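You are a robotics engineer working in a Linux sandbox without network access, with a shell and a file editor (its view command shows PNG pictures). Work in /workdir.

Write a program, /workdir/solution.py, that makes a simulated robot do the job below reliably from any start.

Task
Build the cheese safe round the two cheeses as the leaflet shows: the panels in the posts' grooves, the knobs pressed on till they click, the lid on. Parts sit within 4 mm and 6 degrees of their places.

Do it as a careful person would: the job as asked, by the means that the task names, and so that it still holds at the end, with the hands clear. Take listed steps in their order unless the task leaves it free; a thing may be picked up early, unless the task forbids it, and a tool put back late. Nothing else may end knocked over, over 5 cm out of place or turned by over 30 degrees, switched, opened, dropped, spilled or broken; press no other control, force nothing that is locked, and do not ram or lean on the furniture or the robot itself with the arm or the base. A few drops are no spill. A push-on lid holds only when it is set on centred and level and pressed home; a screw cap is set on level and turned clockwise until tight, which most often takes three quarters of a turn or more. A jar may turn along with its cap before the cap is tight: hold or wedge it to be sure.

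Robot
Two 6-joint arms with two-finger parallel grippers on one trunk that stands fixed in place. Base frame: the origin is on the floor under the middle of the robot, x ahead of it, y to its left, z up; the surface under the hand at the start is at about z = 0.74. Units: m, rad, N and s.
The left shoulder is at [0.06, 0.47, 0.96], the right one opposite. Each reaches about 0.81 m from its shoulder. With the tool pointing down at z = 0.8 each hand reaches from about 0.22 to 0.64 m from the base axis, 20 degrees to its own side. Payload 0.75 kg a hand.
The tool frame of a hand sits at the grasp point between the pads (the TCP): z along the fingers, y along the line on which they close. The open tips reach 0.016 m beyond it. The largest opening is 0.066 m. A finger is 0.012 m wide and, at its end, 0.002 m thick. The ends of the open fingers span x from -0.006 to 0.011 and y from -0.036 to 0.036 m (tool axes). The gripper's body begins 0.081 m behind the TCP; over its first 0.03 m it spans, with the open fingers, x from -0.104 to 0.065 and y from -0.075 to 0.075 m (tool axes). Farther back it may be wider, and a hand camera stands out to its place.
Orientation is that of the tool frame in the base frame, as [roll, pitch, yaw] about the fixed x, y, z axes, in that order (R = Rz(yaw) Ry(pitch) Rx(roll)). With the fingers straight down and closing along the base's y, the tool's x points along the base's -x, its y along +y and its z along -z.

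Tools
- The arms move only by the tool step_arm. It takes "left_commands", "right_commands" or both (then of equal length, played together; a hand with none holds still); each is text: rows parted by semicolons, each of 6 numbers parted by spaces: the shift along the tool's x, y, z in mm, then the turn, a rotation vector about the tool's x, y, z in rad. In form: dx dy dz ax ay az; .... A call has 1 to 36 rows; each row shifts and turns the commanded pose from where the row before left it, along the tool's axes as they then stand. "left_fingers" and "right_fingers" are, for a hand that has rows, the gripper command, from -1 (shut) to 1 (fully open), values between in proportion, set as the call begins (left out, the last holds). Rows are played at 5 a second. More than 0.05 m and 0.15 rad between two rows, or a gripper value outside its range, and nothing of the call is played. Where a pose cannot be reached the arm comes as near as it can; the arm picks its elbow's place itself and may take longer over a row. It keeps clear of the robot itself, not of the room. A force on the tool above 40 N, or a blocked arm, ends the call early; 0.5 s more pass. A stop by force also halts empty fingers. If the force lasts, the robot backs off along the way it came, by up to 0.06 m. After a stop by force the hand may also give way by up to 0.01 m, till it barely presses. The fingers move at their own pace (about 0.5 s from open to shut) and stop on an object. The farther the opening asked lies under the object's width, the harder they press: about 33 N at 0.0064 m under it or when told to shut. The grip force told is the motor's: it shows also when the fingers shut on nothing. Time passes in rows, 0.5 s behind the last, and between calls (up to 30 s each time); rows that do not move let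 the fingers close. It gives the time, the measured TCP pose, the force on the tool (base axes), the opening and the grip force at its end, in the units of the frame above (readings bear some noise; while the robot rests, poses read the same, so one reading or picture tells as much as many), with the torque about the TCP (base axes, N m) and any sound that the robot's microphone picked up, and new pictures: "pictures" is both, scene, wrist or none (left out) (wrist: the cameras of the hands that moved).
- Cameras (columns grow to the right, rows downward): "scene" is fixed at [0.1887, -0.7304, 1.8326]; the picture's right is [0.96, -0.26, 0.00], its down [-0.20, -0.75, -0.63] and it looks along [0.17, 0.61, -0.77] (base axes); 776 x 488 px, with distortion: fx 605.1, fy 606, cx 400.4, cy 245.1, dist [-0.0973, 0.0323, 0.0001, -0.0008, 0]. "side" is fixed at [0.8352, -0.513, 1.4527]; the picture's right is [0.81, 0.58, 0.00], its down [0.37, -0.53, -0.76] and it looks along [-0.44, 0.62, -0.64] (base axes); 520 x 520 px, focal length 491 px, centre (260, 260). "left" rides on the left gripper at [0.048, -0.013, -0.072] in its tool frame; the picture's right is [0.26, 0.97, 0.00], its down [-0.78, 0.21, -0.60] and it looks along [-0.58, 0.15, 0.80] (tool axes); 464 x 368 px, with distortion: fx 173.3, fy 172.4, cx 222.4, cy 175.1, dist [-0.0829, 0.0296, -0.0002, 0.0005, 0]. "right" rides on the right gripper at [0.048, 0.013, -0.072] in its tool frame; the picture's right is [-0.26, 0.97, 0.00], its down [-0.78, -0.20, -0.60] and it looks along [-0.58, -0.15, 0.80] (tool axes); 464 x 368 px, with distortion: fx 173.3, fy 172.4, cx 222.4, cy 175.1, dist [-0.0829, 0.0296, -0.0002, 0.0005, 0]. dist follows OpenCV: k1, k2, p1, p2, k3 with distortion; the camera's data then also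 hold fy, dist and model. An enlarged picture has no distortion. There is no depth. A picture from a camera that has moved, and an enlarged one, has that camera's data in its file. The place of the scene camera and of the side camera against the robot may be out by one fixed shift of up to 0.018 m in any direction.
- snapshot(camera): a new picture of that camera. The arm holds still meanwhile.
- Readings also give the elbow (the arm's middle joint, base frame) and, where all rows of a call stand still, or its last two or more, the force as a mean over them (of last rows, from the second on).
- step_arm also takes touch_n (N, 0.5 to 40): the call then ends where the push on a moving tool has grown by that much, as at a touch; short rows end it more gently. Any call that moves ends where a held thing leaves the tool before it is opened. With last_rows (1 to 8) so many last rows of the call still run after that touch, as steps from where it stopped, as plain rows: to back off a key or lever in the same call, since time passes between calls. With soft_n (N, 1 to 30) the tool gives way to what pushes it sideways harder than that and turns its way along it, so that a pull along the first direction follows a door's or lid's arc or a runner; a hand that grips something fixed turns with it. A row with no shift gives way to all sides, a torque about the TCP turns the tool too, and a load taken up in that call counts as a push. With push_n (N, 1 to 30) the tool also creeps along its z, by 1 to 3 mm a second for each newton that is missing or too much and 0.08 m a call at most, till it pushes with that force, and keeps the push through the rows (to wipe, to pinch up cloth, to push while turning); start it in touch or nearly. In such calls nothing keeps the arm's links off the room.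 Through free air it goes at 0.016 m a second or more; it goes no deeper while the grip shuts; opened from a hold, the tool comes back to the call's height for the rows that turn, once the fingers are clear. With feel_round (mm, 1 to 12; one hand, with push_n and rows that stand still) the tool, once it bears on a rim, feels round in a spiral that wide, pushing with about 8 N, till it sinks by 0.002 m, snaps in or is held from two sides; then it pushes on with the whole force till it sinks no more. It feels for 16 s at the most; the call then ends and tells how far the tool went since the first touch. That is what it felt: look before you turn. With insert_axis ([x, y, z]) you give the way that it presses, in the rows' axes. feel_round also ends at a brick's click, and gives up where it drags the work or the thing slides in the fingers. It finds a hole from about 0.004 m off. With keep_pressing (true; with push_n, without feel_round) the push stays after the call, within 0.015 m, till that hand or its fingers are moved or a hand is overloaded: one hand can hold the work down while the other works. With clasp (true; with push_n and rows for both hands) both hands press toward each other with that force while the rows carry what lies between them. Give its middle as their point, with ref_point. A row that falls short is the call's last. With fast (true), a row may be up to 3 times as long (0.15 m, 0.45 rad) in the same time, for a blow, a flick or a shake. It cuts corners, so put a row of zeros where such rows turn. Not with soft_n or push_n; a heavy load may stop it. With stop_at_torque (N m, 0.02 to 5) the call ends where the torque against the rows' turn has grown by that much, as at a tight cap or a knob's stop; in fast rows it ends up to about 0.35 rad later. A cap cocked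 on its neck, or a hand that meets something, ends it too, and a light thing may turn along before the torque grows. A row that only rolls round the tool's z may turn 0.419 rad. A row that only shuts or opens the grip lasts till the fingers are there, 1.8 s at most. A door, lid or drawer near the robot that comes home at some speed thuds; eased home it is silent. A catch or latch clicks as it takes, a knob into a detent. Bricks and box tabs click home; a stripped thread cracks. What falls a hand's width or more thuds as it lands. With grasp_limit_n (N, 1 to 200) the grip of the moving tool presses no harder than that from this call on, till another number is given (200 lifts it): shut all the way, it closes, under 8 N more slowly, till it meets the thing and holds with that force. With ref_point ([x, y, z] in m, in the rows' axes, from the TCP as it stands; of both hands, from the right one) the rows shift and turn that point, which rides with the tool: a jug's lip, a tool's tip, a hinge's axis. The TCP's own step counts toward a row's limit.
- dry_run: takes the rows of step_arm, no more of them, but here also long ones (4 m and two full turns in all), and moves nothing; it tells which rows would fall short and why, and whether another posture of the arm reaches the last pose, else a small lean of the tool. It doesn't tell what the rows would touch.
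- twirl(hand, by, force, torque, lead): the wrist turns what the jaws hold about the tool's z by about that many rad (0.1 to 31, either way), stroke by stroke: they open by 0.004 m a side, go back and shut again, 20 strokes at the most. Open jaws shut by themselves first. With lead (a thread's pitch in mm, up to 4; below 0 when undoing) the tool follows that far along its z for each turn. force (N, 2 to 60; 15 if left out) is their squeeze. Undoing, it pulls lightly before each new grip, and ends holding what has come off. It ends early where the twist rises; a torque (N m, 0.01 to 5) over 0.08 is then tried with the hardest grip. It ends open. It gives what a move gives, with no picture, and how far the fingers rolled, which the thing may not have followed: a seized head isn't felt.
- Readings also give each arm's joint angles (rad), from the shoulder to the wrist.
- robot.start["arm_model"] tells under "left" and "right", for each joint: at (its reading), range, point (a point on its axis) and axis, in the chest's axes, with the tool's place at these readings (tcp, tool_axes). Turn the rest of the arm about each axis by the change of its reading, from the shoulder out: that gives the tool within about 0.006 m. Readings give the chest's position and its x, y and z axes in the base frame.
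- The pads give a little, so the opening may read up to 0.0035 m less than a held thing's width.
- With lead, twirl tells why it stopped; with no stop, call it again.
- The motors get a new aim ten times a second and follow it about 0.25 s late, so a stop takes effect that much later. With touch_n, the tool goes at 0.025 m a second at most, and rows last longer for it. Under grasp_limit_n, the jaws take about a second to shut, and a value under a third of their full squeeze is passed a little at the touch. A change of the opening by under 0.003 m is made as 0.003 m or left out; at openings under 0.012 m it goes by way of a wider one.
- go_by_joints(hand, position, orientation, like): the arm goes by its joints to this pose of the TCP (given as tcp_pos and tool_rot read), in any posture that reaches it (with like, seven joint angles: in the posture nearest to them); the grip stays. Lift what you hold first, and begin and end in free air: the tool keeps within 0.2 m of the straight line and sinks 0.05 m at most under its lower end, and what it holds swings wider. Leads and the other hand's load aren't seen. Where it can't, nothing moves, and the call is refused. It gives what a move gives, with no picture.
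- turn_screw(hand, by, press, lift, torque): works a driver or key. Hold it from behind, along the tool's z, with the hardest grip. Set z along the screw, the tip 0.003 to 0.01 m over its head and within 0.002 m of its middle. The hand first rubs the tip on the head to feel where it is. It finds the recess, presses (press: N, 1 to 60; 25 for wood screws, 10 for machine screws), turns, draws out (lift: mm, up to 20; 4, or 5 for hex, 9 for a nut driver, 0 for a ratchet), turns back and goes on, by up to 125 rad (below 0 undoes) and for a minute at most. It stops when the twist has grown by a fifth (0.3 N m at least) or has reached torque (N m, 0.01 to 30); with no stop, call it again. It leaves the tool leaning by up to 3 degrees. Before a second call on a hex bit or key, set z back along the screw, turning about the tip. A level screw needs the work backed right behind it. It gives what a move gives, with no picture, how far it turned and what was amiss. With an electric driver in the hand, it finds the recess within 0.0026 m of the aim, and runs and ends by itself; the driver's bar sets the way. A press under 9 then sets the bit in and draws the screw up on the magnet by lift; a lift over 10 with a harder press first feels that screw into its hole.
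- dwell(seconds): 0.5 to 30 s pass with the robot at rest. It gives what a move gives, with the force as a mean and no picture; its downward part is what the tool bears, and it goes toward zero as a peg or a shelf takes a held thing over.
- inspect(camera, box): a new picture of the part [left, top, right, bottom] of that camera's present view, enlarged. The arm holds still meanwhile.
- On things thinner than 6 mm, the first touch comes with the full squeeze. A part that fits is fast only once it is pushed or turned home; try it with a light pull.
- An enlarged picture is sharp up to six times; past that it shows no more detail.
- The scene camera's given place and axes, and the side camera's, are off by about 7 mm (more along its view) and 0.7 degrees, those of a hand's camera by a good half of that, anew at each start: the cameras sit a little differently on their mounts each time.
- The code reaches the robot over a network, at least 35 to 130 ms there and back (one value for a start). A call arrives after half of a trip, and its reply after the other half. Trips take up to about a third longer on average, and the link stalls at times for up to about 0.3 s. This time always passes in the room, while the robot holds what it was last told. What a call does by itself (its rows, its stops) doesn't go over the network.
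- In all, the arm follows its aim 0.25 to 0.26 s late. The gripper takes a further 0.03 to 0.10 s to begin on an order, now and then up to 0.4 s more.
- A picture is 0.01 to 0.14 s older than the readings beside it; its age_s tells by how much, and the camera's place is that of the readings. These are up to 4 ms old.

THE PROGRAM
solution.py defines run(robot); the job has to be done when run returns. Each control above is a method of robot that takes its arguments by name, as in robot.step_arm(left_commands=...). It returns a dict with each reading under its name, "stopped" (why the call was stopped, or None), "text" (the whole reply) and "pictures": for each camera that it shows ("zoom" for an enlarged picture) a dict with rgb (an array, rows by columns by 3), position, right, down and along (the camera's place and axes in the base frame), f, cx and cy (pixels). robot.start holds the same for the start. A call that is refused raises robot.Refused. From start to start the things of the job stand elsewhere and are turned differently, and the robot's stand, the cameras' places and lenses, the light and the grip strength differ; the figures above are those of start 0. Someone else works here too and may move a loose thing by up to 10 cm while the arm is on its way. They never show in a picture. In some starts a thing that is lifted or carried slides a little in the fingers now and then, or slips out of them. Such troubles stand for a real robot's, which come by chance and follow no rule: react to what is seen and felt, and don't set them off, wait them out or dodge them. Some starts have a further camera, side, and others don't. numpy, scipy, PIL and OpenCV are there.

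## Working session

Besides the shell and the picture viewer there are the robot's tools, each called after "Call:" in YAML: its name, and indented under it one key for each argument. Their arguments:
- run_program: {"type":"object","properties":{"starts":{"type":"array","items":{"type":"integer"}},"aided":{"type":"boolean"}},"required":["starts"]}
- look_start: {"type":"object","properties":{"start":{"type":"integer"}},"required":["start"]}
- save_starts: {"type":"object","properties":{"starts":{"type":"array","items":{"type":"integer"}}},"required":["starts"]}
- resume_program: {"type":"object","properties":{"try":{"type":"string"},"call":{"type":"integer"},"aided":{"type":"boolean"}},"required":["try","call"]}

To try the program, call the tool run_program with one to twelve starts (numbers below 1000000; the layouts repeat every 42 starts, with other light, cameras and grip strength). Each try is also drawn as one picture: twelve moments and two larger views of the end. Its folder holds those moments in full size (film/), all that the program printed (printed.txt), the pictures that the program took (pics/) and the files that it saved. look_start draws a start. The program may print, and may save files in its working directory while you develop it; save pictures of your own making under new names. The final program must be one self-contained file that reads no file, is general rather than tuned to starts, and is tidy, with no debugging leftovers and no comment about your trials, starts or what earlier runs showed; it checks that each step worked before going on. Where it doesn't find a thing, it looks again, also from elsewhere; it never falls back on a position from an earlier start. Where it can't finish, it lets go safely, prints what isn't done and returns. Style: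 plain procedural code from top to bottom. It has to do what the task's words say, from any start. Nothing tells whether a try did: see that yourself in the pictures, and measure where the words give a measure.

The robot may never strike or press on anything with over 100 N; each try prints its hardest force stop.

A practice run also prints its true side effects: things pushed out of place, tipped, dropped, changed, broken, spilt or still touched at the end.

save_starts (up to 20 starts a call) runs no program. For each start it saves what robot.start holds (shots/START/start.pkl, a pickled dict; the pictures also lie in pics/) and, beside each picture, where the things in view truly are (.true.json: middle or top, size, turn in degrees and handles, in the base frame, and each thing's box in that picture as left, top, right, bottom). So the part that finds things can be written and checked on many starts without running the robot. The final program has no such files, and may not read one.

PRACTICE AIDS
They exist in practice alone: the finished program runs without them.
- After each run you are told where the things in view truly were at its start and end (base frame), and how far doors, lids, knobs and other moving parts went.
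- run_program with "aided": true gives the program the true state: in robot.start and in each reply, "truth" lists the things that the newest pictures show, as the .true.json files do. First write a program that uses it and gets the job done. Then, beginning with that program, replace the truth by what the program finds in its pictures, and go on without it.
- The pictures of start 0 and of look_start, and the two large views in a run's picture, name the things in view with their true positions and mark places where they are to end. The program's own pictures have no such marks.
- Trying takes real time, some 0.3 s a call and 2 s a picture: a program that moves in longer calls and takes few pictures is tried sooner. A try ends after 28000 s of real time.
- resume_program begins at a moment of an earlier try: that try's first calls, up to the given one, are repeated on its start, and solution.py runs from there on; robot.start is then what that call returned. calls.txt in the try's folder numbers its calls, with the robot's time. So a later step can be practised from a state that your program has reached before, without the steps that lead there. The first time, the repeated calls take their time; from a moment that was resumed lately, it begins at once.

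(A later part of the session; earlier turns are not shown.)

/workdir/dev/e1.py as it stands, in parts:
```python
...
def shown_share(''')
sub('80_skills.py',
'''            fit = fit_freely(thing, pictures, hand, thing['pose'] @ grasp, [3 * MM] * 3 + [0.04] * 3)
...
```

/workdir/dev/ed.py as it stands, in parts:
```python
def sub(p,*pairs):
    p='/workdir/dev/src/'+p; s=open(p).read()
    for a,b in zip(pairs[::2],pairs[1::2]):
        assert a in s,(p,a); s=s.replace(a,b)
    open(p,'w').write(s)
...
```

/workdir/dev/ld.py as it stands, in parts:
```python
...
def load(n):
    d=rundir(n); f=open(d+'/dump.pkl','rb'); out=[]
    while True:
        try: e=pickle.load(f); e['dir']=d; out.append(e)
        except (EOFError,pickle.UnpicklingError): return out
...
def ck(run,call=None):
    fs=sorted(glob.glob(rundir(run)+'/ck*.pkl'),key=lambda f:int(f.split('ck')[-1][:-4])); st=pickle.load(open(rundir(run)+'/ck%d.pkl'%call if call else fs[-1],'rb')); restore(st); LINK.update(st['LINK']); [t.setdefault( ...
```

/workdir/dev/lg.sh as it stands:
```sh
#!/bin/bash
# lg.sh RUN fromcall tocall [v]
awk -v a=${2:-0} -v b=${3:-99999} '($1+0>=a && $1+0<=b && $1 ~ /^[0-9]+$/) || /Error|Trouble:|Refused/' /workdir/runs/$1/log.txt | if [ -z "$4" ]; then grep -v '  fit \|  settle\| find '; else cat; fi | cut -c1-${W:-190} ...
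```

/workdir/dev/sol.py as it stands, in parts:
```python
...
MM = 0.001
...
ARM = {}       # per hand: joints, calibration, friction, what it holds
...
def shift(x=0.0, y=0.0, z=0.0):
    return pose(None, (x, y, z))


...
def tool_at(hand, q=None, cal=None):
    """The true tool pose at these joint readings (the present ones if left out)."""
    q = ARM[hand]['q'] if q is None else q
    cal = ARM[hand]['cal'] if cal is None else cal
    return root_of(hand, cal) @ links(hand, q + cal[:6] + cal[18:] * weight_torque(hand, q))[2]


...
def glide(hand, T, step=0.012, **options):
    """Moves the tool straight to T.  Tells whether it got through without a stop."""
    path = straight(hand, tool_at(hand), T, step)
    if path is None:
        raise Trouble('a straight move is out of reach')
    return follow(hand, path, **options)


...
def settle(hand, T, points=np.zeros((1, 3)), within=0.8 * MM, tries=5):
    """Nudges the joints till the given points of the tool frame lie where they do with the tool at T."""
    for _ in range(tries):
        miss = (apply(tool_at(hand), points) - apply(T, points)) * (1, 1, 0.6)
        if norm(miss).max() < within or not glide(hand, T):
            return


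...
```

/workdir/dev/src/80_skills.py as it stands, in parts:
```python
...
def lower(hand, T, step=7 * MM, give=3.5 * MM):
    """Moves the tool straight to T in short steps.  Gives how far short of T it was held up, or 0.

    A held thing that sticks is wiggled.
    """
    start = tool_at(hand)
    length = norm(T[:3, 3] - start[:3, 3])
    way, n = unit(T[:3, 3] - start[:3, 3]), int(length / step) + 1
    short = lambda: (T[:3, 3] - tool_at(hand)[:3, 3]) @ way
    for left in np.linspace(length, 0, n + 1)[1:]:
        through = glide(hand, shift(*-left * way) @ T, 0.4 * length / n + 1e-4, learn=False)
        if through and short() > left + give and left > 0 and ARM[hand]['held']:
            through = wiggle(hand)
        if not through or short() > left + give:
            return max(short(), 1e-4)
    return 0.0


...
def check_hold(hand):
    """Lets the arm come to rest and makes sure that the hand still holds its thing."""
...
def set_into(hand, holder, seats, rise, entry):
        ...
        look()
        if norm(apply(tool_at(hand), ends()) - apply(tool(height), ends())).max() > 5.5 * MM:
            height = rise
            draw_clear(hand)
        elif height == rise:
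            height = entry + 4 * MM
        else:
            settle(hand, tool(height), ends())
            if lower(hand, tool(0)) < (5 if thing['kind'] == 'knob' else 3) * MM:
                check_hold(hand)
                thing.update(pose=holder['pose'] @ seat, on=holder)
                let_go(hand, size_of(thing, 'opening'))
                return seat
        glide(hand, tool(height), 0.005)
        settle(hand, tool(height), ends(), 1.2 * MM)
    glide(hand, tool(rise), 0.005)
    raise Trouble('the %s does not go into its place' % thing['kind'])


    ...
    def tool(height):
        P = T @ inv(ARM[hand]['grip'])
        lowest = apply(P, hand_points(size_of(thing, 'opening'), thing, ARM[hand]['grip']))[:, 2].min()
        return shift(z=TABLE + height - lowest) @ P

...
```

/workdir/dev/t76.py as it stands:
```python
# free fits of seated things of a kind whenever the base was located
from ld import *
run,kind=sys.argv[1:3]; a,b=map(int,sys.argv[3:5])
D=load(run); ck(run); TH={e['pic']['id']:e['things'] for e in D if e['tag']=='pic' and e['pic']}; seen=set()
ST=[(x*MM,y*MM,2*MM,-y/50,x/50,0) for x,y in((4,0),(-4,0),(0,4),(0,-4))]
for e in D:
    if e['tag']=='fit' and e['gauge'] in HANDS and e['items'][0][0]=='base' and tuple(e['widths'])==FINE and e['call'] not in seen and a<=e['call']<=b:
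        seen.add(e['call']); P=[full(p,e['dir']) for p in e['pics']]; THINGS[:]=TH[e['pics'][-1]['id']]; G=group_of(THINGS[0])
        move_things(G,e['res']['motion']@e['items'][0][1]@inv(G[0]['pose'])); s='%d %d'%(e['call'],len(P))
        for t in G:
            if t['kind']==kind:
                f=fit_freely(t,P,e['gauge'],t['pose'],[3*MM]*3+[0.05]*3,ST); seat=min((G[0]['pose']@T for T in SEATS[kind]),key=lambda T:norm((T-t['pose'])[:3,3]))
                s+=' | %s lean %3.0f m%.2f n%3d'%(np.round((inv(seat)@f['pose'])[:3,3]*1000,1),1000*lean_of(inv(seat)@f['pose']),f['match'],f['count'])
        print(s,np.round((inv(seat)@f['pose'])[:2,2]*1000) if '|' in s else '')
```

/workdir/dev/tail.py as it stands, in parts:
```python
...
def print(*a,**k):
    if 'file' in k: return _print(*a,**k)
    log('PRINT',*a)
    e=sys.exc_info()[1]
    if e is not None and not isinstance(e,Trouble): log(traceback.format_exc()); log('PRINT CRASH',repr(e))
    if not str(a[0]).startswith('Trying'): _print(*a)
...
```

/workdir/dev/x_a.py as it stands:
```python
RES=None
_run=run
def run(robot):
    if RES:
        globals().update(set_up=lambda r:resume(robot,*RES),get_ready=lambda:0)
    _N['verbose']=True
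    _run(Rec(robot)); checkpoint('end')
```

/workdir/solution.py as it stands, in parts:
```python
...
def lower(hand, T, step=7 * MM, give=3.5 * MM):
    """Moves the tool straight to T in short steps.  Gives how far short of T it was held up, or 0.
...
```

```bash
cd /workdir/dev; cat t73.py; python t73.py 034_start244 498 514; python t73.py 034_start243 566 582;  python t73.py 034_start238 482 498
```

```text
from ld import *
D=load(sys.argv[1]); ck(sys.argv[1]); a,b=map(int,sys.argv[2:4])
for e in D:
    if e['tag']=='step' and a<=e['call']<=b:
        T=tool_at(e['hand'],e['q']); A=tool_at(e['hand'],e['aim'])
        print(e['call'],e['hand'][0],np.round(T[:3,3]*1000,1),'aim-',np.round((A-T)[:3,3]*1000,1),'F',e['F'],'w %.1f'%(e['w']*1000),'z',np.round(T[:3,2],2))
498 l [519.1 317.2 799.4] aim- [ 3.7 -1.5  6.2] F [0.0, -0.2, 1.9] w 46.9 z [-0.03  0.01 -1.  ]
499 l [518.6 318.1 797.5] aim- [ 0.7 -2.4  3.6] F [2.4, -1.0, 3.1] w 46.9 z [-0.03  0.01 -1.  ]
500 l [518.6 318.1 797.5] aim- [ 0.7 -2.4  3.6] F [2.8, -0.7, 3.9] w 46.9 z [-0.03  0.01 -1.  ]
505 l [516.3 316.7 795.3] aim- [ 7.9 -3.7 24.2] F [13.8, -4.1, -5.1] w 46.9 z [ 0.02  0.   -1.  ]
506 l [516.5 316.6 796.3] aim- [ 9.1 -1.5 24.6] F [14.2, -5.3, -6.0] w 46.9 z [ 0.03 -0.   -1.  ]
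507 l [517.2 318.  796.5] aim- [12.4 -3.  27.3] F [1.0, -2.2, -7.2] w 46.9 z [ 0.03  0.   -1.  ]
508 l [518.4 319.6 794.2] aim- [ 5.5 -2.4  4.8] F [-7.8, 3.4, 4.3] w 46.9 z [ 0.03 -0.   -1.  ]
509 l [518.5 319.6 794.2] aim- [ 5.4 -2.4  4.8] F [-7.9, 2.1, 4.0] w 46.9 z [ 0.03 -0.   -1.  ]
510 l [518.5 319.6 794.2] aim- [ 5.5 -2.4  4.8] F [-8.7, 2.8, 3.3] w 66.0 z [ 0.03 -0.   -1.  ]
511 l [515.7 320.3 843.3] aim- [ 8.5 -3.4 27.1] F [0.6, 0.2, -7.7] w 66.0 z [ 0.03  0.   -1.  ]
512 l [516.4 320.2 844.1] aim- [ 7.8 -3.3 26.3] F [-0.2, 0.4, -7.3] w 66.0 z [ 0.03 -0.   -1.  ]
566 l [473.5 227.8 795. ] aim- [ 4.3 -4.9  6.6] F [-9.7, 6.2, 2.9] w 47.0 z [-0.01  0.03 -1.  ]
567 l [473.9 225.9 795.4] aim- [ 6.4 -5.1 23. ] F [6.9, -3.6, -6.3] w 47.0 z [-0.    0.03 -1.  ]
568 l [473.5 226.8 795.6] aim- [ 6.2 -3.1 23.7] F [11.0, -6.8, -6.2] w 47.0 z [-0.    0.03 -1.  ]
569 l [473.5 226.8 795.6] aim- [ 6.2 -3.1 23.7] F [11.3, -7.8, -6.8] w 47.0 z [-0.    0.03 -1.  ]
574 l [473.6 227.5 795.3] aim- [ 5.4 -1.5  6.4] F [-10.7, 6.2, 1.2] w 47.0 z [-0.02  0.01 -1.  ]
575 l [474.5 228.1 795. ] aim- [ 5.8 -1.9  7. ] F [-11.1, 5.7, 2.0] w 47.0 z [-0.02  0.01 -1.  ]
576 l [477.2 228.1 792.7] aim- [ 3.9 -1.1  4.5] F [-2.5, 1.5, 4.0] w 47.0 z [-0.01  0.01 -1.  ]
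577 l [477.3 228.1 792.7] aim- [ 3.8 -1.1  4.5] F [-2.9, 1.1, 3.3] w 47.0 z [-0.01  0.01 -1.  ]
578 l [476.7 228.7 791. ] aim- [ 4.4 -1.7  6.1] F [-10.9, 5.8, 2.1] w 65.9 z [-0.02  0.01 -1.  ]
579 l [476.9 229.  839.7] aim- [ 8.  -4.2 26.6] F [-0.3, -0.8, -6.2] w 65.9 z [-0.01  0.01 -1.  ]
580 l [476.9 229.  839.8] aim- [ 8.  -4.2 26.5] F [-0.5, 0.6, -6.9] w 65.9 z [-0.01  0.01 -1.  ]
484 l [534.3 242.9 794.3] aim- [ 4.5 -3.6  8.5] F [-13.2, 6.7, 1.2] w 46.7 z [-0.02  0.02 -1.  ]
485 l [534.3 243.  794.3] aim- [ 4.4 -3.6  8.5] F [-10.2, 4.8, 1.5] w 46.7 z [-0.02  0.02 -1.  ]
490 l [533.2 242.9 793.8] aim- [ 7.  -3.6 26.9] F [15.1, -8.0, -5.1] w 46.7 z [ 0.02 -0.   -1.  ]
491 l [533.5 242.6 795.1] aim- [ 7.4 -3.  26.8] F [15.4, -7.6, -4.8] w 46.7 z [ 0.03 -0.01 -1.  ]
492 l [535.9 241.7 792.6] aim- [ 3.5 -1.7  5.8] F [-14.6, 7.5, 4.8] w 46.7 z [ 0.03 -0.01 -1.  ]
493 l [536.1 241.6 792.6] aim- [ 3.3 -1.7  5.8] F [-14.9, 5.9, 3.9] w 46.7 z [ 0.03 -0.01 -1.  ]
494 l [536.9 241.7 792.4] aim- [ 2.5 -1.7  6.1] F [-4.8, 2.6, 2.8] w 65.7 z [ 0.03 -0.01 -1.  ]
495 l [536.3 241.9 843.7] aim- [ 6.8 -4.  29.9] F [-1.6, 1.7, -7.6] w 65.7 z [ 0.04 -0.01 -1.  ]
496 l [536.3 241.9 843.7] aim- [ 6.8 -4.  29.9] F [-1.7, 1.6, -6.8] w 65.7 z [ 0.04 -0.01 -1.  ]
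```

```bash
cd /workdir; python - <<'E'
import sys; sys.path.insert(0,'dev')
from ed import *
sub('80_skills.py',"""< (5 if thing['kind'] == 'knob' else 3) * MM:
                check_hold(hand)
""","""< (5 if thing['kind'] == 'knob' else 3) * MM:
                if thing['kind'] == 'cheese':
                    settle(hand, tool(2 * MM), ends(), 1.1 * MM, tries=8)
                check_hold(hand)
""")
E
cat dev/ed.py | head -20; grep -n "kind'\] == 'cheese'" dev/src/80_skills.py; W=150 bash dev/lg.sh 034_start232 285 345; W=150 bash dev/lg.sh 034_start232 1000 1100
```

```text
def sub(p,*pairs):
    p='/workdir/dev/src/'+p; s=open(p).read()
    for a,b in zip(pairs[::2],pairs[1::2]):
        assert a in s,(p,a); s=s.replace(a,b)
    open(p,'w').write(s)
def cut(p,a,b,new):
    p='/workdir/dev/src/'+p; s=open(p).read(); i=s.index(a); j=s.index(b,i) if b else len(s); open(p,'w').write(s[:i]+new+s[j:])
166:                if thing['kind'] == 'cheese':
 286 448 closed 22.6 32.9
 294 464 slid [-2.9 -1.3 1.1 -0.8 1.8 -1.2]
 300 470 seated saucer [-0.5 -0.3 0. 0. 0. -0. ]
 306 475 PRINT Trying again: the saucer does not sit right.
 306 475 ===== recover cpu 74 wall 568
 309 475 ===== saucer cpu 75 wall 573
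 309 475 approach left saucer [509.4 267.3 753.2] tilt 17
 321 488 lower 0.0 [ 1.2 0.5 -0.1 -1. 7.4 -0.1] F [-1.3 1.2 3.3]
 324 491 closed 3.1 33.1
 328 494 grip moved 1.7 w 3.1
 328 494 set_into left
 328 494 ===== set cpu 76 wall 591
 332 496 grip moved 0.2 w 3.1
 337 500 grip moved 0.6 w 3.1
 344 507 lower 0.0 [-0.3 -0.3 -0.4 5.3 -0.7 -3.1] F [-11.2 2.6 4.5]
1000 1347 grip moved 0.7 w 4.7
1007 1353 grip moved 0.7 w 4.7
1023 1375 lower 70.1 [-20. 0.2 -67.2 -11.5 0.5 9.8] F [10.4 -2.6 2.6]
1027 1379 grip moved 0.6 w 4.7
1037 1395 lower 74.5 [-18.6 0.4 -72.1 -10.6 -3.6 5.5] F [14.6 -4.3 2. ]
1043 1400 grip moved 0.6 w 4.7
1055 1417 lower 99.3 [-23.9 2. -96.3 -16. -2.3 4.7] F [13.6 -4. 4.2]
1059 1420 grip moved 0.3 w 4.7
1073 1439 lower 78.5 [-19. 0.3 -76.2 -11.3 -3.2 4.7] F [14.7 -4.4 3.4]
1077 1442 grip moved 0.6 w 4.7
1092 1464 lower 70.6 [-19.3 0.6 -68. -15.9 -2.8 5.7] F [14.1 -3.7 3.7]
1096 1471 PRINT Trying again: the panel does not go into its place.
1096 1471 ===== recover cpu 136 wall 1655
1100 1472 set_into left
1100 1472 ===== set cpu 136 wall 1658
```

```bash
cd /workdir; W=150 bash dev/lg.sh 034_start232 520 1000 | grep "seated\|lower\|=====" | grep -v "== set"; W=150 bash dev/lg.sh 034_start232 1100 1200; cd dev; python t73.py 034_start232 1007 1024; grep -n "^ *10[0-9][0-9] \|^ *11[0-4][0-9] " ../runs/034_start232/log.txt | grep -i "pic" | cut -c1-100 | head -40
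```

```text
 541 770 lower 0.0 [ 0.8 -0. -1.5 0.6 0.7 -2. ] F [ 2.3 -0.6 4.9]
 563 796 lower 0.0 [-0.6 -0.5 -0.4 -1. 1.5 3.6] F [1.5 0. 4.7]
 570 800 seated post [ 0. 0. 0. 0. -0. 0.]
 570 800 ===== post cpu 100 wall 898
 582 814 lower 0.0 [ 0.9 0.7 -0.1 -0.6 -3.3 -3.5] F [ 0.4 -0.9 5.5]
 611 840 lower 0.0 [ 0.1 0.3 0.4 -0.4 -2.3 1.1] F [ 1.6 -1.5 6.1]
 618 845 seated post [ 0. 0. 0. 0. 0. -0.]
 618 845 ===== post cpu 103 wall 943
 631 860 lower 0.0 [-0.1 0.6 -0.8 1.3 4.4 3.5] F [ 2.5 -0.1 4.6]
 655 889 lower 0.0 [-1.4 -0.5 0.2 -3.3 1.7 -2.6] F [17.3 -4.2 0.2]
 662 894 seated post [-0. -0. 0. -0. -0. -0.]
 662 894 ===== post cpu 106 wall 1000
 676 912 lower 0.0 [ 0.5 -1.4 -0.1 1.3 -0.5 -4.6] F [ 1.9 -1.6 3.5]
 703 947 lower 0.0 [-0. -0.2 -0.5 -1.2 0.6 5.2] F [19. -9.1 -0.7]
 710 952 seated post [-0. 0. 0. 0. -0. 0.]
 710 952 ===== panel cpu 110 wall 1057
 723 976 lower 0.0 [-1.6 0.1 -0.6 1.3 1.4 1.5] F [-9.7 -2.9 3.4]
 746 1007 lower 0.0 [-0.3 0.6 -0.3 3.8 1.6 -3.4] F [ 1.6 -2.1 5.3]
 788 1062 lower 0.0 [-0.8 -0.2 -0.5 0.2 -0.5 6.7] F [-3. 1.2 3.5]
 795 1067 seated panel [ 0. -0. 0. -0. -0. -0.]
 795 1067 ===== panel cpu 117 wall 1177
 808 1088 lower 0.0 [-0.2 -0.5 0.1 -0.4 -2. 1.9] F [-8.6 -2.8 3.4]
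 828 1116 lower 0.0 [-0.4 -0.4 0.4 3.2 0.7 4.4] F [ 1.5 -1.5 5.5]
 868 1167 lower 0.0 [ 0.4 -0.9 -1.2 6.2 -2. 1.5] F [ 3. -1.4 7. ]
 875 1172 seated panel [ 0. -0. 0. -0. 0. 0.]
 875 1172 ===== panel cpu 123 wall 1295
 888 1194 lower 0.0 [-0.4 0.4 0.7 -0.1 4.3 4.9] F [-8.7 -3.2 4.1]
 908 1222 lower 0.0 [0.5 0.7 0.1 2.6 3.3 2.9] F [ 2.1 -1.6 4.5]
 945 1273 lower 0.0 [ 0.6 0.3 -0.3 -0.2 -1.5 -1. ] F [1.6 0.6 6.1]
 952 1278 seated panel [ 0. 0. 0. 0. -0. -0.]
 952 1278 ===== panel cpu 129 wall 1410
 965 1297 lower 0.0 [ 0.1 0.7 0.3 -2.1 -0.9 4.1] F [-7.5 -2.7 4.4]
 987 1326 lower 0.0 [ 1.4 -0.4 0.8 1.6 6. 2.9] F [0.2 1.3 1.8]
1100 1472 set_into left
1100 1472 ===== set cpu 136 wall 1658
1104 1474 grip moved 0.5 w 4.7
1110 1479 grip moved 0.5 w 4.7
1120 1495 lower 80.1 [-20.3 1.1 -77.5 -19.7 -2.6 6.8] F [10.7 -3.2 3. ]
1125 1499 grip moved 0.6 w 4.7
1138 1518 lower 79.4 [-22.5 1. -76.2 -20.5 -3.1 6. ] F [12.5 -3.2 3.3]
1142 1522 grip moved 0.5 w 4.7
1161 1547 lower 0.0 [ 0.1 1.5 -0.4 -4. -0.6 -0.6] F [8.5 0.8 8. ]
1168 1552 seated panel [ 0. 0. 0. 0. -0. 0.]
1168 1552 ===== frame cpu 139 wall 1794
1168 1552 approach left frame [380.9 559.3 740.6] tilt 0
1179 1566 lower 0.0 [-0.7 1. -0.6 -2.1 -7.8 0.6] F [2.9 1.1 5.4]
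1182 1569 closed 29.3 33.1
1186 1572 grip moved 2.4 w 29.3
1186 1572 set_into left
1186 1572 ===== set cpu 140 wall 1809
1191 1583 grip moved 1.3 w 29.3
1196 1586 grip moved 0.6 w 29.3
1009 l [567.7 284.8 997.5] aim- [-0.2  1.2 27.3] F [23.0, -6.8, 6.0] w 4.7 z [-0.04 -0.23 -0.97]
1010 l [568.3 286.4 999.2] aim- [ 2.1 -0.3  8.3] F [-19.6, 3.9, 0.4] w 4.7 z [-0.04 -0.24 -0.97]
1011 l [569.1 285.8 999.4] aim- [ 1.1 -2.3  7.8] F [-19.5, 6.9, -0.2] w 4.7 z [-0.04 -0.24 -0.97]
1012 l [568.3 285.6 999. ] aim- [-1.7 -2.1 25.7] F [-4.3, 1.7, -0.5] w 4.7 z [-0.04 -0.24 -0.97]
1013 l [568.8 284.9 999.3] aim- [-1.7 -1.9 25. ] F [20.8, -5.0, 5.3] w 4.7 z [-0.04 -0.24 -0.97]
1014 l [569.4 284.3 993.1] aim- [-2.5 -1.3 25.7] F [22.1, -6.0, 4.4] w 4.7 z [-0.04 -0.24 -0.97]
1015 l [568.9 285.3 984.8] aim- [-0.3  1.3 27.2] F [22.4, -5.9, 4.9] w 4.7 z [-0.04 -0.23 -0.97]
1016 l [569.3 285.9 979.2] aim- [-0.6 -0.  26.4] F [21.9, -6.5, 3.9] w 4.7 z [-0.04 -0.23 -0.97]
1017 l [569.3 286.1 971.9] aim- [-1.4 -3.4 26.9] F [21.8, -4.9, 3.3] w 4.7 z [-0.04 -0.23 -0.97]
1018 l [568.9 285.7 965. ] aim- [-0.5 -2.9 27.2] F [21.5, -4.6, 2.0] w 4.7 z [-0.04 -0.23 -0.97]
1019 l [568.8 284.9 960.2] aim- [-0.1 -2.2 25.3] F [20.2, -5.1, 2.7] w 4.7 z [-0.04 -0.23 -0.97]
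1020 l [569.5 285.4 955.5] aim- [ 0.6  0.1 23.4] F [16.6, -5.5, 2.2] w 4.7 z [-0.04 -0.23 -0.97]
1021 l [569.1 285.8 947.1] aim- [ 1.3 -0.3 24.8] F [13.8, -4.0, 0.5] w 4.7 z [-0.04 -0.23 -0.97]
1022 l [569.9 284.4 944.6] aim- [-0.3 -2.2 20.9] F [16.9, -3.7, 2.6] w 4.7 z [-0.03 -0.23 -0.97]
1023 l [568.6 281.7 949. ] aim- [ 1.   0.5 16.5] F [10.4, -2.6, 2.6] w 4.7 z [-0.03 -0.24 -0.97]
1024 l [568.7 285.4 998.4] aim- [1.3 0.  8.6] F [-19.7, 4.7, -0.8] w 4.7 z [-0.04 -0.24 -0.97]
```

```bash
cd /workdir/dev; cat > t78.py <<'E'
from ld import *
D=load(sys.argv[1]); ck(sys.argv[1]); a,b=map(int,sys.argv[2:4]); last=None
for e in D:
    if e['tag']=='step' and a<=e['call']<=b:
        T=tool_at(e['hand'],e['q'])
        print(e['call'],np.round(T[:3,3]*1000,1),'dq',np.round((e['q']-(e['q'] if last is None else last))*1000).astype(int),'lag',np.round((e['aim']-e['q'])*1000).astype(int),'F',e['F']); last=e['q']
print(last)
E
python t78.py 034_start232 1012 1023; python t78.py 034_start232 1044 1055; python t78.py 034_start232 1143 1161; grep -n "p0[0-9][0-9][0-9]" ../runs/034_start232/log.txt | awk '$2>1000 && $2<1170' | cut -c1-80 | head -8
```

```text
1012 [568.3 285.6 999. ] dq [0 0 0 0 0 0] lag [  4 -43  -8   0  -1  -1] F [-4.3, 1.7, -0.5]
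1013 [568.8 284.9 999.3] dq [ 2  0 -2 -2 -2 -2] lag [  4 -44  -5   1  -3   1] F [20.8, -5.0, 5.3]
1014 [569.4 284.3 993.1] dq [  1   1  19   0 -18  -5] lag [  3 -50   5   1  -6  -1] F [22.1, -6.0, 4.4]
1015 [568.9 285.3 984.8] dq [  0  -9  43  -4 -33  -7] lag [ -4 -45  -8   5   2  -1] F [22.4, -5.9, 4.9]
1016 [569.3 285.9 979.2] dq [ -1   1  17   0 -16  -5] lag [ -3 -49   1   8  -6  -1] F [21.9, -6.5, 3.9]
1017 [569.3 286.1 971.9] dq [  0  -2  28   0 -25  -3] lag [  4 -49  -1   8  -4  -4] F [21.8, -4.9, 3.3]
1018 [568.9 285.7 965. ] dq [  1  -2  26   0 -23  -5] lag [  2 -48  -3   8  -3  -4] F [21.5, -4.6, 2.0]
1019 [568.8 284.9 960.2] dq [  1   0  16   0 -17  -5] lag [  1 -48   3   8  -8  -4] F [20.2, -5.1, 2.7]
1020 [569.5 285.4 955.5] dq [ -1   0  16   0 -18  -6] lag [ -3 -47   8   8 -12  -4] F [16.6, -5.5, 2.2]
1021 [569.1 285.8 947.1] dq [ -1   1  26   1 -24  -7] lag [ -3 -46   2   7  -8  -2] F [13.8, -4.0, 0.5]
1022 [569.9 284.4 944.6] dq [  2  -1  10   0 -16  -2] lag [  1 -44  11   7 -12  -6] F [16.9, -3.7, 2.6]
1023 [568.6 281.7 949. ] dq [  5 -11   5   0  -3   0] lag [ -4 -34   7   7 -10  -6] F [10.4, -2.6, 2.6]
[ 0.27  0.67  0.95  0.29  1.48 -1.45]
1045 [ 569.2  284.4 1000.9] dq [0 0 0 0 0 0] lag [  3 -48 -11   0  -3   0] F [0.6, -0.3, 0.8]
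1046 [ 569.6  284.8 1000.7] dq [ 0  0  0 -3 -2  0] lag [  2 -48  -3   0  -2   5] F [22.8, -6.3, 4.0]
1047 [567.4 285.8 996.7] dq [ 0  0 13 -3  1  0] lag [  2  -6 -12   3   6   7] F [-6.0, 2.3, 0.1]
1048 [567.1 286.  996.6] dq [ 0  3 -6  0  7  9] lag [ -2  -8 -17   7   0   0] F [-16.8, 4.5, 0.6]
1049 [ 569.7  284.7 1002.6] dq [  0  -2 -16   3  -2  -6] lag [ -3 -45  -4   7  -4  -2] F [-5.3, 0.5, -0.4]
1050 [569.7 285.4 996. ] dq [ -2   3  17   1 -11  -5] lag [-1 -5 -7  6 -1  1] F [5.4, -1.2, 4.9]
1051 [569.6 285.8 990.7] dq [  0  -4  25  -3 -20  -2] lag [  3 -46  -1   4  -7  -5] F [16.3, -4.0, 2.6]
1052 [569.8 284.6 982.2] dq [  2   1  27   0 -26  -5] lag [  1 -50   1   6  -5  -6] F [23.3, -5.2, 3.2]
1053 [569.4 284.5 975.7] dq [  0  -3  28   0 -23  -9] lag [  1 -49   0   6  -7  -3] F [22.5, -5.8, 4.1]
1054 [570.4 285.4 972.4] dq [ -2   0  11   0 -14  -5] lag [ -2 -50  15   6 -17  -3] F [19.0, -4.6, 2.8]
1055 [570.3 284.9 978.3] dq [  0 -15   8   2  -9   0] lag [ -2 -35   6   5  -8  -3] F [13.6, -4.0, 4.2]
[ 0.26  0.67  0.86  0.29  1.56 -1.43]
1144 [569.7 285.2 990.8] dq [0 0 0 0 0 0] lag [ -1 -14  15   6 -15  -5] F [2.9, -1.2, 4.6]
1145 [570.4 284.9 987.4] dq [ -1  -8  26   2 -26  -5] lag [  0 -58  17   4 -13  -7] F [22.7, -5.4, 5.3]
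1146 [570.  284.8 980.3] dq [  0  -3  28   0 -23  -7] lag [ -1 -58  14   5 -12  -5] F [22.1, -5.8, 3.2]
1147 [570.1 284.9 973.9] dq [  0  -1  24   0 -22  -5] lag [  0 -58  15   4 -13  -6] F [22.6, -5.6, 3.1]
1148 [570.5 284.6 968.2] dq [  0   1  18   0 -19  -7] lag [ -1 -59  20   4 -16  -5] F [20.9, -5.5, 3.5]
1149 [570.6 284.6 961.8] dq [  0   0  21   0 -21  -5] lag [ -1 -59  21   4 -17  -5] F [21.0, -5.7, 4.2]
1150 [570.5 284.9 954.8] dq [  0   0  22   0 -21  -6] lag [ -1 -58  19   4 -17  -4] F [20.4, -4.5, 1.9]
1151 [569.8 285.1 947. ] dq [  0  -1  28   2 -25  -8] lag [  0 -55  10   3 -12  -1] F [20.3, -6.0, 2.1]
1152 [569.8 284.9 940.4] dq [  0   0  22   0 -24  -7] lag [ -1 -52   6   0  -8   1] F [19.9, -4.8, 1.8]
1153 [570.2 285.4 935.4] dq [  0   0  16  -4 -20   5] lag [ -1 -52   7   4  -8  -9] F [19.8, -4.5, 2.1]
1154 [570.  285.3 926.7] dq [  0   9  14   2 -16  -5] lag [ -1 -13   9   6 -11  -8] F [3.9, -1.0, 4.2]
1155 [569.8 285.7 919.1] dq [  0   3  21   0 -23  -6] lag [ -1 -15   4   7  -6  -7] F [5.8, -1.4, 4.0]
1156 [569.8 285.4 913.1] dq [  0   1  19   2 -23  -8] lag [-1 -7 -1  6 -1 -4] F [3.9, -0.1, 4.0]
1157 [570.2 285.2 907.5] dq [  0   6   8   1 -14  -4] lag [-1 -8  4  5 -5 -5] F [1.5, -1.1, 4.4]
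1158 [570.4 285.1 900.7] dq [  0   7  11   0 -16  -5] lag [ -1 -10   6   6  -7  -4] F [1.7, -0.2, 4.3]
1159 [570.3 285.3 894.5] dq [  0   5  12   1 -16  -4] lag [-1 -9  6  6 -8 -4] F [1.8, -0.5, 4.5]
1160 [570.3 285.2 887.1] dq [  0   7  12   2 -19  -5] lag [ -1 -10   5   5  -7  -4] F [2.3, -2.1, 4.5]
1161 [570.1 285.1 880.3] dq [  0   7  11   2 -16  -5] lag [  3 -10   5   4  -8  -3] F [8.5, 0.8, 8.0]
[ 0.26  0.72  1.09  0.3   1.29 -1.5 ]
```

```bash
cd /workdir; python - <<'E'
import sys; sys.path.insert(0,'dev')
from ed import *
sub('80_skills.py',"""    A held thing that sticks is wiggled.
""","""    A held thing that sticks is pushed a little harder, the more so the farther it has come, and then wiggled.
""","""    for left in np.linspace(length, 0, n + 1)[1:]:
        through = glide(hand, shift(*-left * way) @ T, 0.4 * length / n + 1e-4, learn=False)
        if through and short() > left + give and left > 0 and ARM[hand]['held']:
""","""    held, lead = bool(ARM[hand]['held']), 0.0
    for left in np.linspace(length, 0, n + 1)[1:]:
        for _ in range(3):
            through = glide(hand, shift(*(lead - left) * way) @ T, 0.4 * length / n + 1e-4, learn=False)
            most = held * np.clip(0.7 * (length - short() - 10 * MM), 0, 12 * MM)
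            before, lead = lead, np.clip(lead + short() - left - 1 * MM, 0, most)
            if not through or short() < left + give or lead < before + 1 * MM:
                break
        if through and short() > left + give and left > 0 and held:
""")
E
cd dev; python t76.py 034_start232 saucer 280 350; grep -n " 30[0-9] \| 29[4-9] " ../runs/034_start232/log.txt | cut -c1-170 | head -30
```

```text
282 1 | [ 0.5 -0.7  0.3] lean  22 m0.86 n218 | [-1.7  0.2 -2. ] lean   2 m0.84 n 69 [ 1. -2.]
294 2 | [ 0.7 -0.7  1. ] lean   7 m0.81 n367 | [-0.2  0.8 -0.2] lean  22 m0.81 n299 [10. 20.]
300 3 | [0.2 0.3 2.8] lean   8 m0.84 n697 | [0.7 2.3 1.9] lean   9 m0.74 n592 [7. 5.]
306 3 | [-0.5  0.1  3.1] lean  20 m0.82 n461 | [0.2 2.8 3.2] lean  10 m0.82 n812 [4. 9.]
316 2 | [-0.3  0.4  3.3] lean  23 m0.87 n252 | [0.1 2.8 2.7] lean  29 m0.83 n596 [29.  1.]
319 1 | [-0.4  0.9  1.8] lean  27 m0.91 n 87 | [1.1 2.7 2.8] lean  26 m0.83 n349 [-1. 26.]
333 3 | [-0.6 -0.   2.8] lean  16 m0.85 n433 [-10. -13.]
338 3 | [-1.3  0.9 -0.8] lean  29 m0.71 n389 [-15. -25.]
303: 174  296       fit saucer 1 [173, 174] m0.67 s0.66 c0.70 n519 [  1.   -0.4  -3.2 -10.8   7.9  -6.9]
304: 174  296       fit saucer 1 [173, 174] m0.67 s0.66 c0.70 n522 [  0.9  -0.4  -3.3 -11.1 -71.2  -9.5]
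305: 174  296       fit saucer 1 [173, 174] m0.68 s0.66 c0.70 n522 [  1.1  -0.5  -3.3 -11.   85.8  -4. ]
306: 174  296       fit saucer 1 [173, 174] m0.67 s0.66 c0.69 n514 [   0.6   -0.4   -3.3  -12.  -187.6  -16.6]
307: 174  296       fit saucer 1 [173, 174] m0.57 s0.51 c0.63 n480 [  2.1  -0.1   0.1 -12.2  72.   -7.9]
308: 174  296       fit saucer 1 [173, 174] m0.66 s0.65 c0.68 n504 [   0.    -0.1   -2.4  -10.4 -368.2  -24.7]
309: 174  296       fit saucer 1 [173, 174] m0.50 s0.47 c0.65 n452 [ 0.9 -0.5 -2.8 -6.9 76.5 13.7]
310: 174  296       fit saucer 1 [173, 174] m0.67 s0.66 c0.70 n517 [  1.   -0.5  -8.9 -13.4   6.5  -4.2]
311: 174  296       fit saucer 1 [173, 174] m0.67 s0.66 c0.70 n510 [  1.2  -0.2  -8.7  -8.  -66.4  -8. ]
312: 174  296       fit saucer 1 [173, 174] m0.55 s0.53 c0.61 n493 [  1.5   1.8  -4.4 -21.8 -39.5 -11.3]
313: 174  296       fit saucer 1 [173, 174] m0.67 s0.65 c0.69 n506 [   1.1   -0.1   -8.    -8.8 -170.2  -21.7]
314: 174  296       fit saucer 1 [173, 174] m0.57 s0.53 c0.65 n493 [  2.2  -0.4  -3.7 -35.   55.3 -11.6]
315: 174  296       fit saucer 1 [173, 174] m0.43 s0.52 c0.56 n513 [  -0.4   -0.6    1.7  -50.6 -163.1   11.5]
316: 174  296       fit saucer 1 [173, 174] m0.51 s0.49 c0.59 n419 [  2.8  -0.1  -2.1 -19.   29.4  -4.5]
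317: 174  296       fit saucer 1 [173, 174] m0.67 s0.66 c0.69 n517 [ -3.3  -0.5  -6.  -12.7   1.9  11.3]
318: 174  296       fit saucer 1 [173, 174] m0.68 s0.66 c0.70 n509 [ -3.2  -0.5  -6.4 -12.1 -77.1   9.8]
319: 174  296       fit saucer 1 [173, 174] m0.68 s0.66 c0.70 n518 [ -3.5  -0.5  -5.6 -14.1  80.6  12.6]
320: 174  296       fit saucer 1 [173, 174] m0.67 s0.65 c0.69 n512 [  -3.1   -0.4   -7.    -8.9 -191.8    2.9]
321: 174  296       fit saucer 1 [173, 174] m0.57 s0.53 c0.64 n494 [ -1.7  -0.2  -0.8 -32.6  49.1   9.2]
322: 174  296       fit saucer 1 [173, 174] m0.63 s0.64 c0.64 n510 [  -3.5    0.1   -5.5  -11.8 -353.2   -9.3]
323: 174  296       fit saucer 1 [173, 174] m0.53 s0.50 c0.64 n456 [ 2.1  0.6 -3.1 12.  79.6  6.6]
324: 174  296       fit saucer 1 [173, 174] m0.68 s0.66 c0.70 n516 [  5.4  -0.6  -6.2 -12.2  11.7 -21.2]
325: 174  296       fit saucer 1 [173, 174] m0.68 s0.66 c0.70 n512 [  5.3  -0.6  -5.8 -12.6 -64.7 -29.6]
326: 174  296       fit saucer 1 [173, 174] m0.57 s0.54 c0.62 n494 [  4.9   1.1  -1.9 -12.7 -38.  -32.7]
327: 174  296       fit saucer 1 [173, 174] m0.67 s0.65 c0.70 n509 [   5.1   -0.3   -4.5   -8.9 -168.5  -37.4]
328: 174  296       fit saucer 1 [173, 174] m0.56 s0.52 c0.60 n477 [  5.1   1.7  -2.1  -2.9  53.4 -32.1]
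329: 174  296       fit saucer 1 [173, 174] m0.45 s0.55 c0.65 n479 [  -0.3   -0.2    3.   -27.  -133.8   -4.2]
330: 174  296       fit saucer 1 [173, 174] m0.53 s0.49 c0.62 n415 [  3.5   0.8  -0.6 -22.5  38.1 -29.5]
331: 174  296       fit saucer 1 [173, 174] m0.46 s0.48 c0.64 n487 [  0.2   2.3  -5.1 -40.  -24.9  -4.2]
332: 174  296       fit saucer 1 [173, 174] m0.45 s0.49 c0.66 n482 [ -2.   -0.8  -1.6 -94.3 -10.9  13.7]
```

```bash
cd /workdir
cp -r dev/src dev/bak/src_035; python dev/build.py x_a.py; python -c "import ast;ast.parse(open('solution.py').read())"; grep -n "lower" dev/tail.py dev/x_a.py
```

```text
2908 lines
imports ok
dev/tail.py:56:wrap('lower',lambda r,h,T,*a,**k:log('    lower %.1f'%(r*1000),_err(h,T),'F',np.array(LINK['reply'][h+'_contact_force'])))
```

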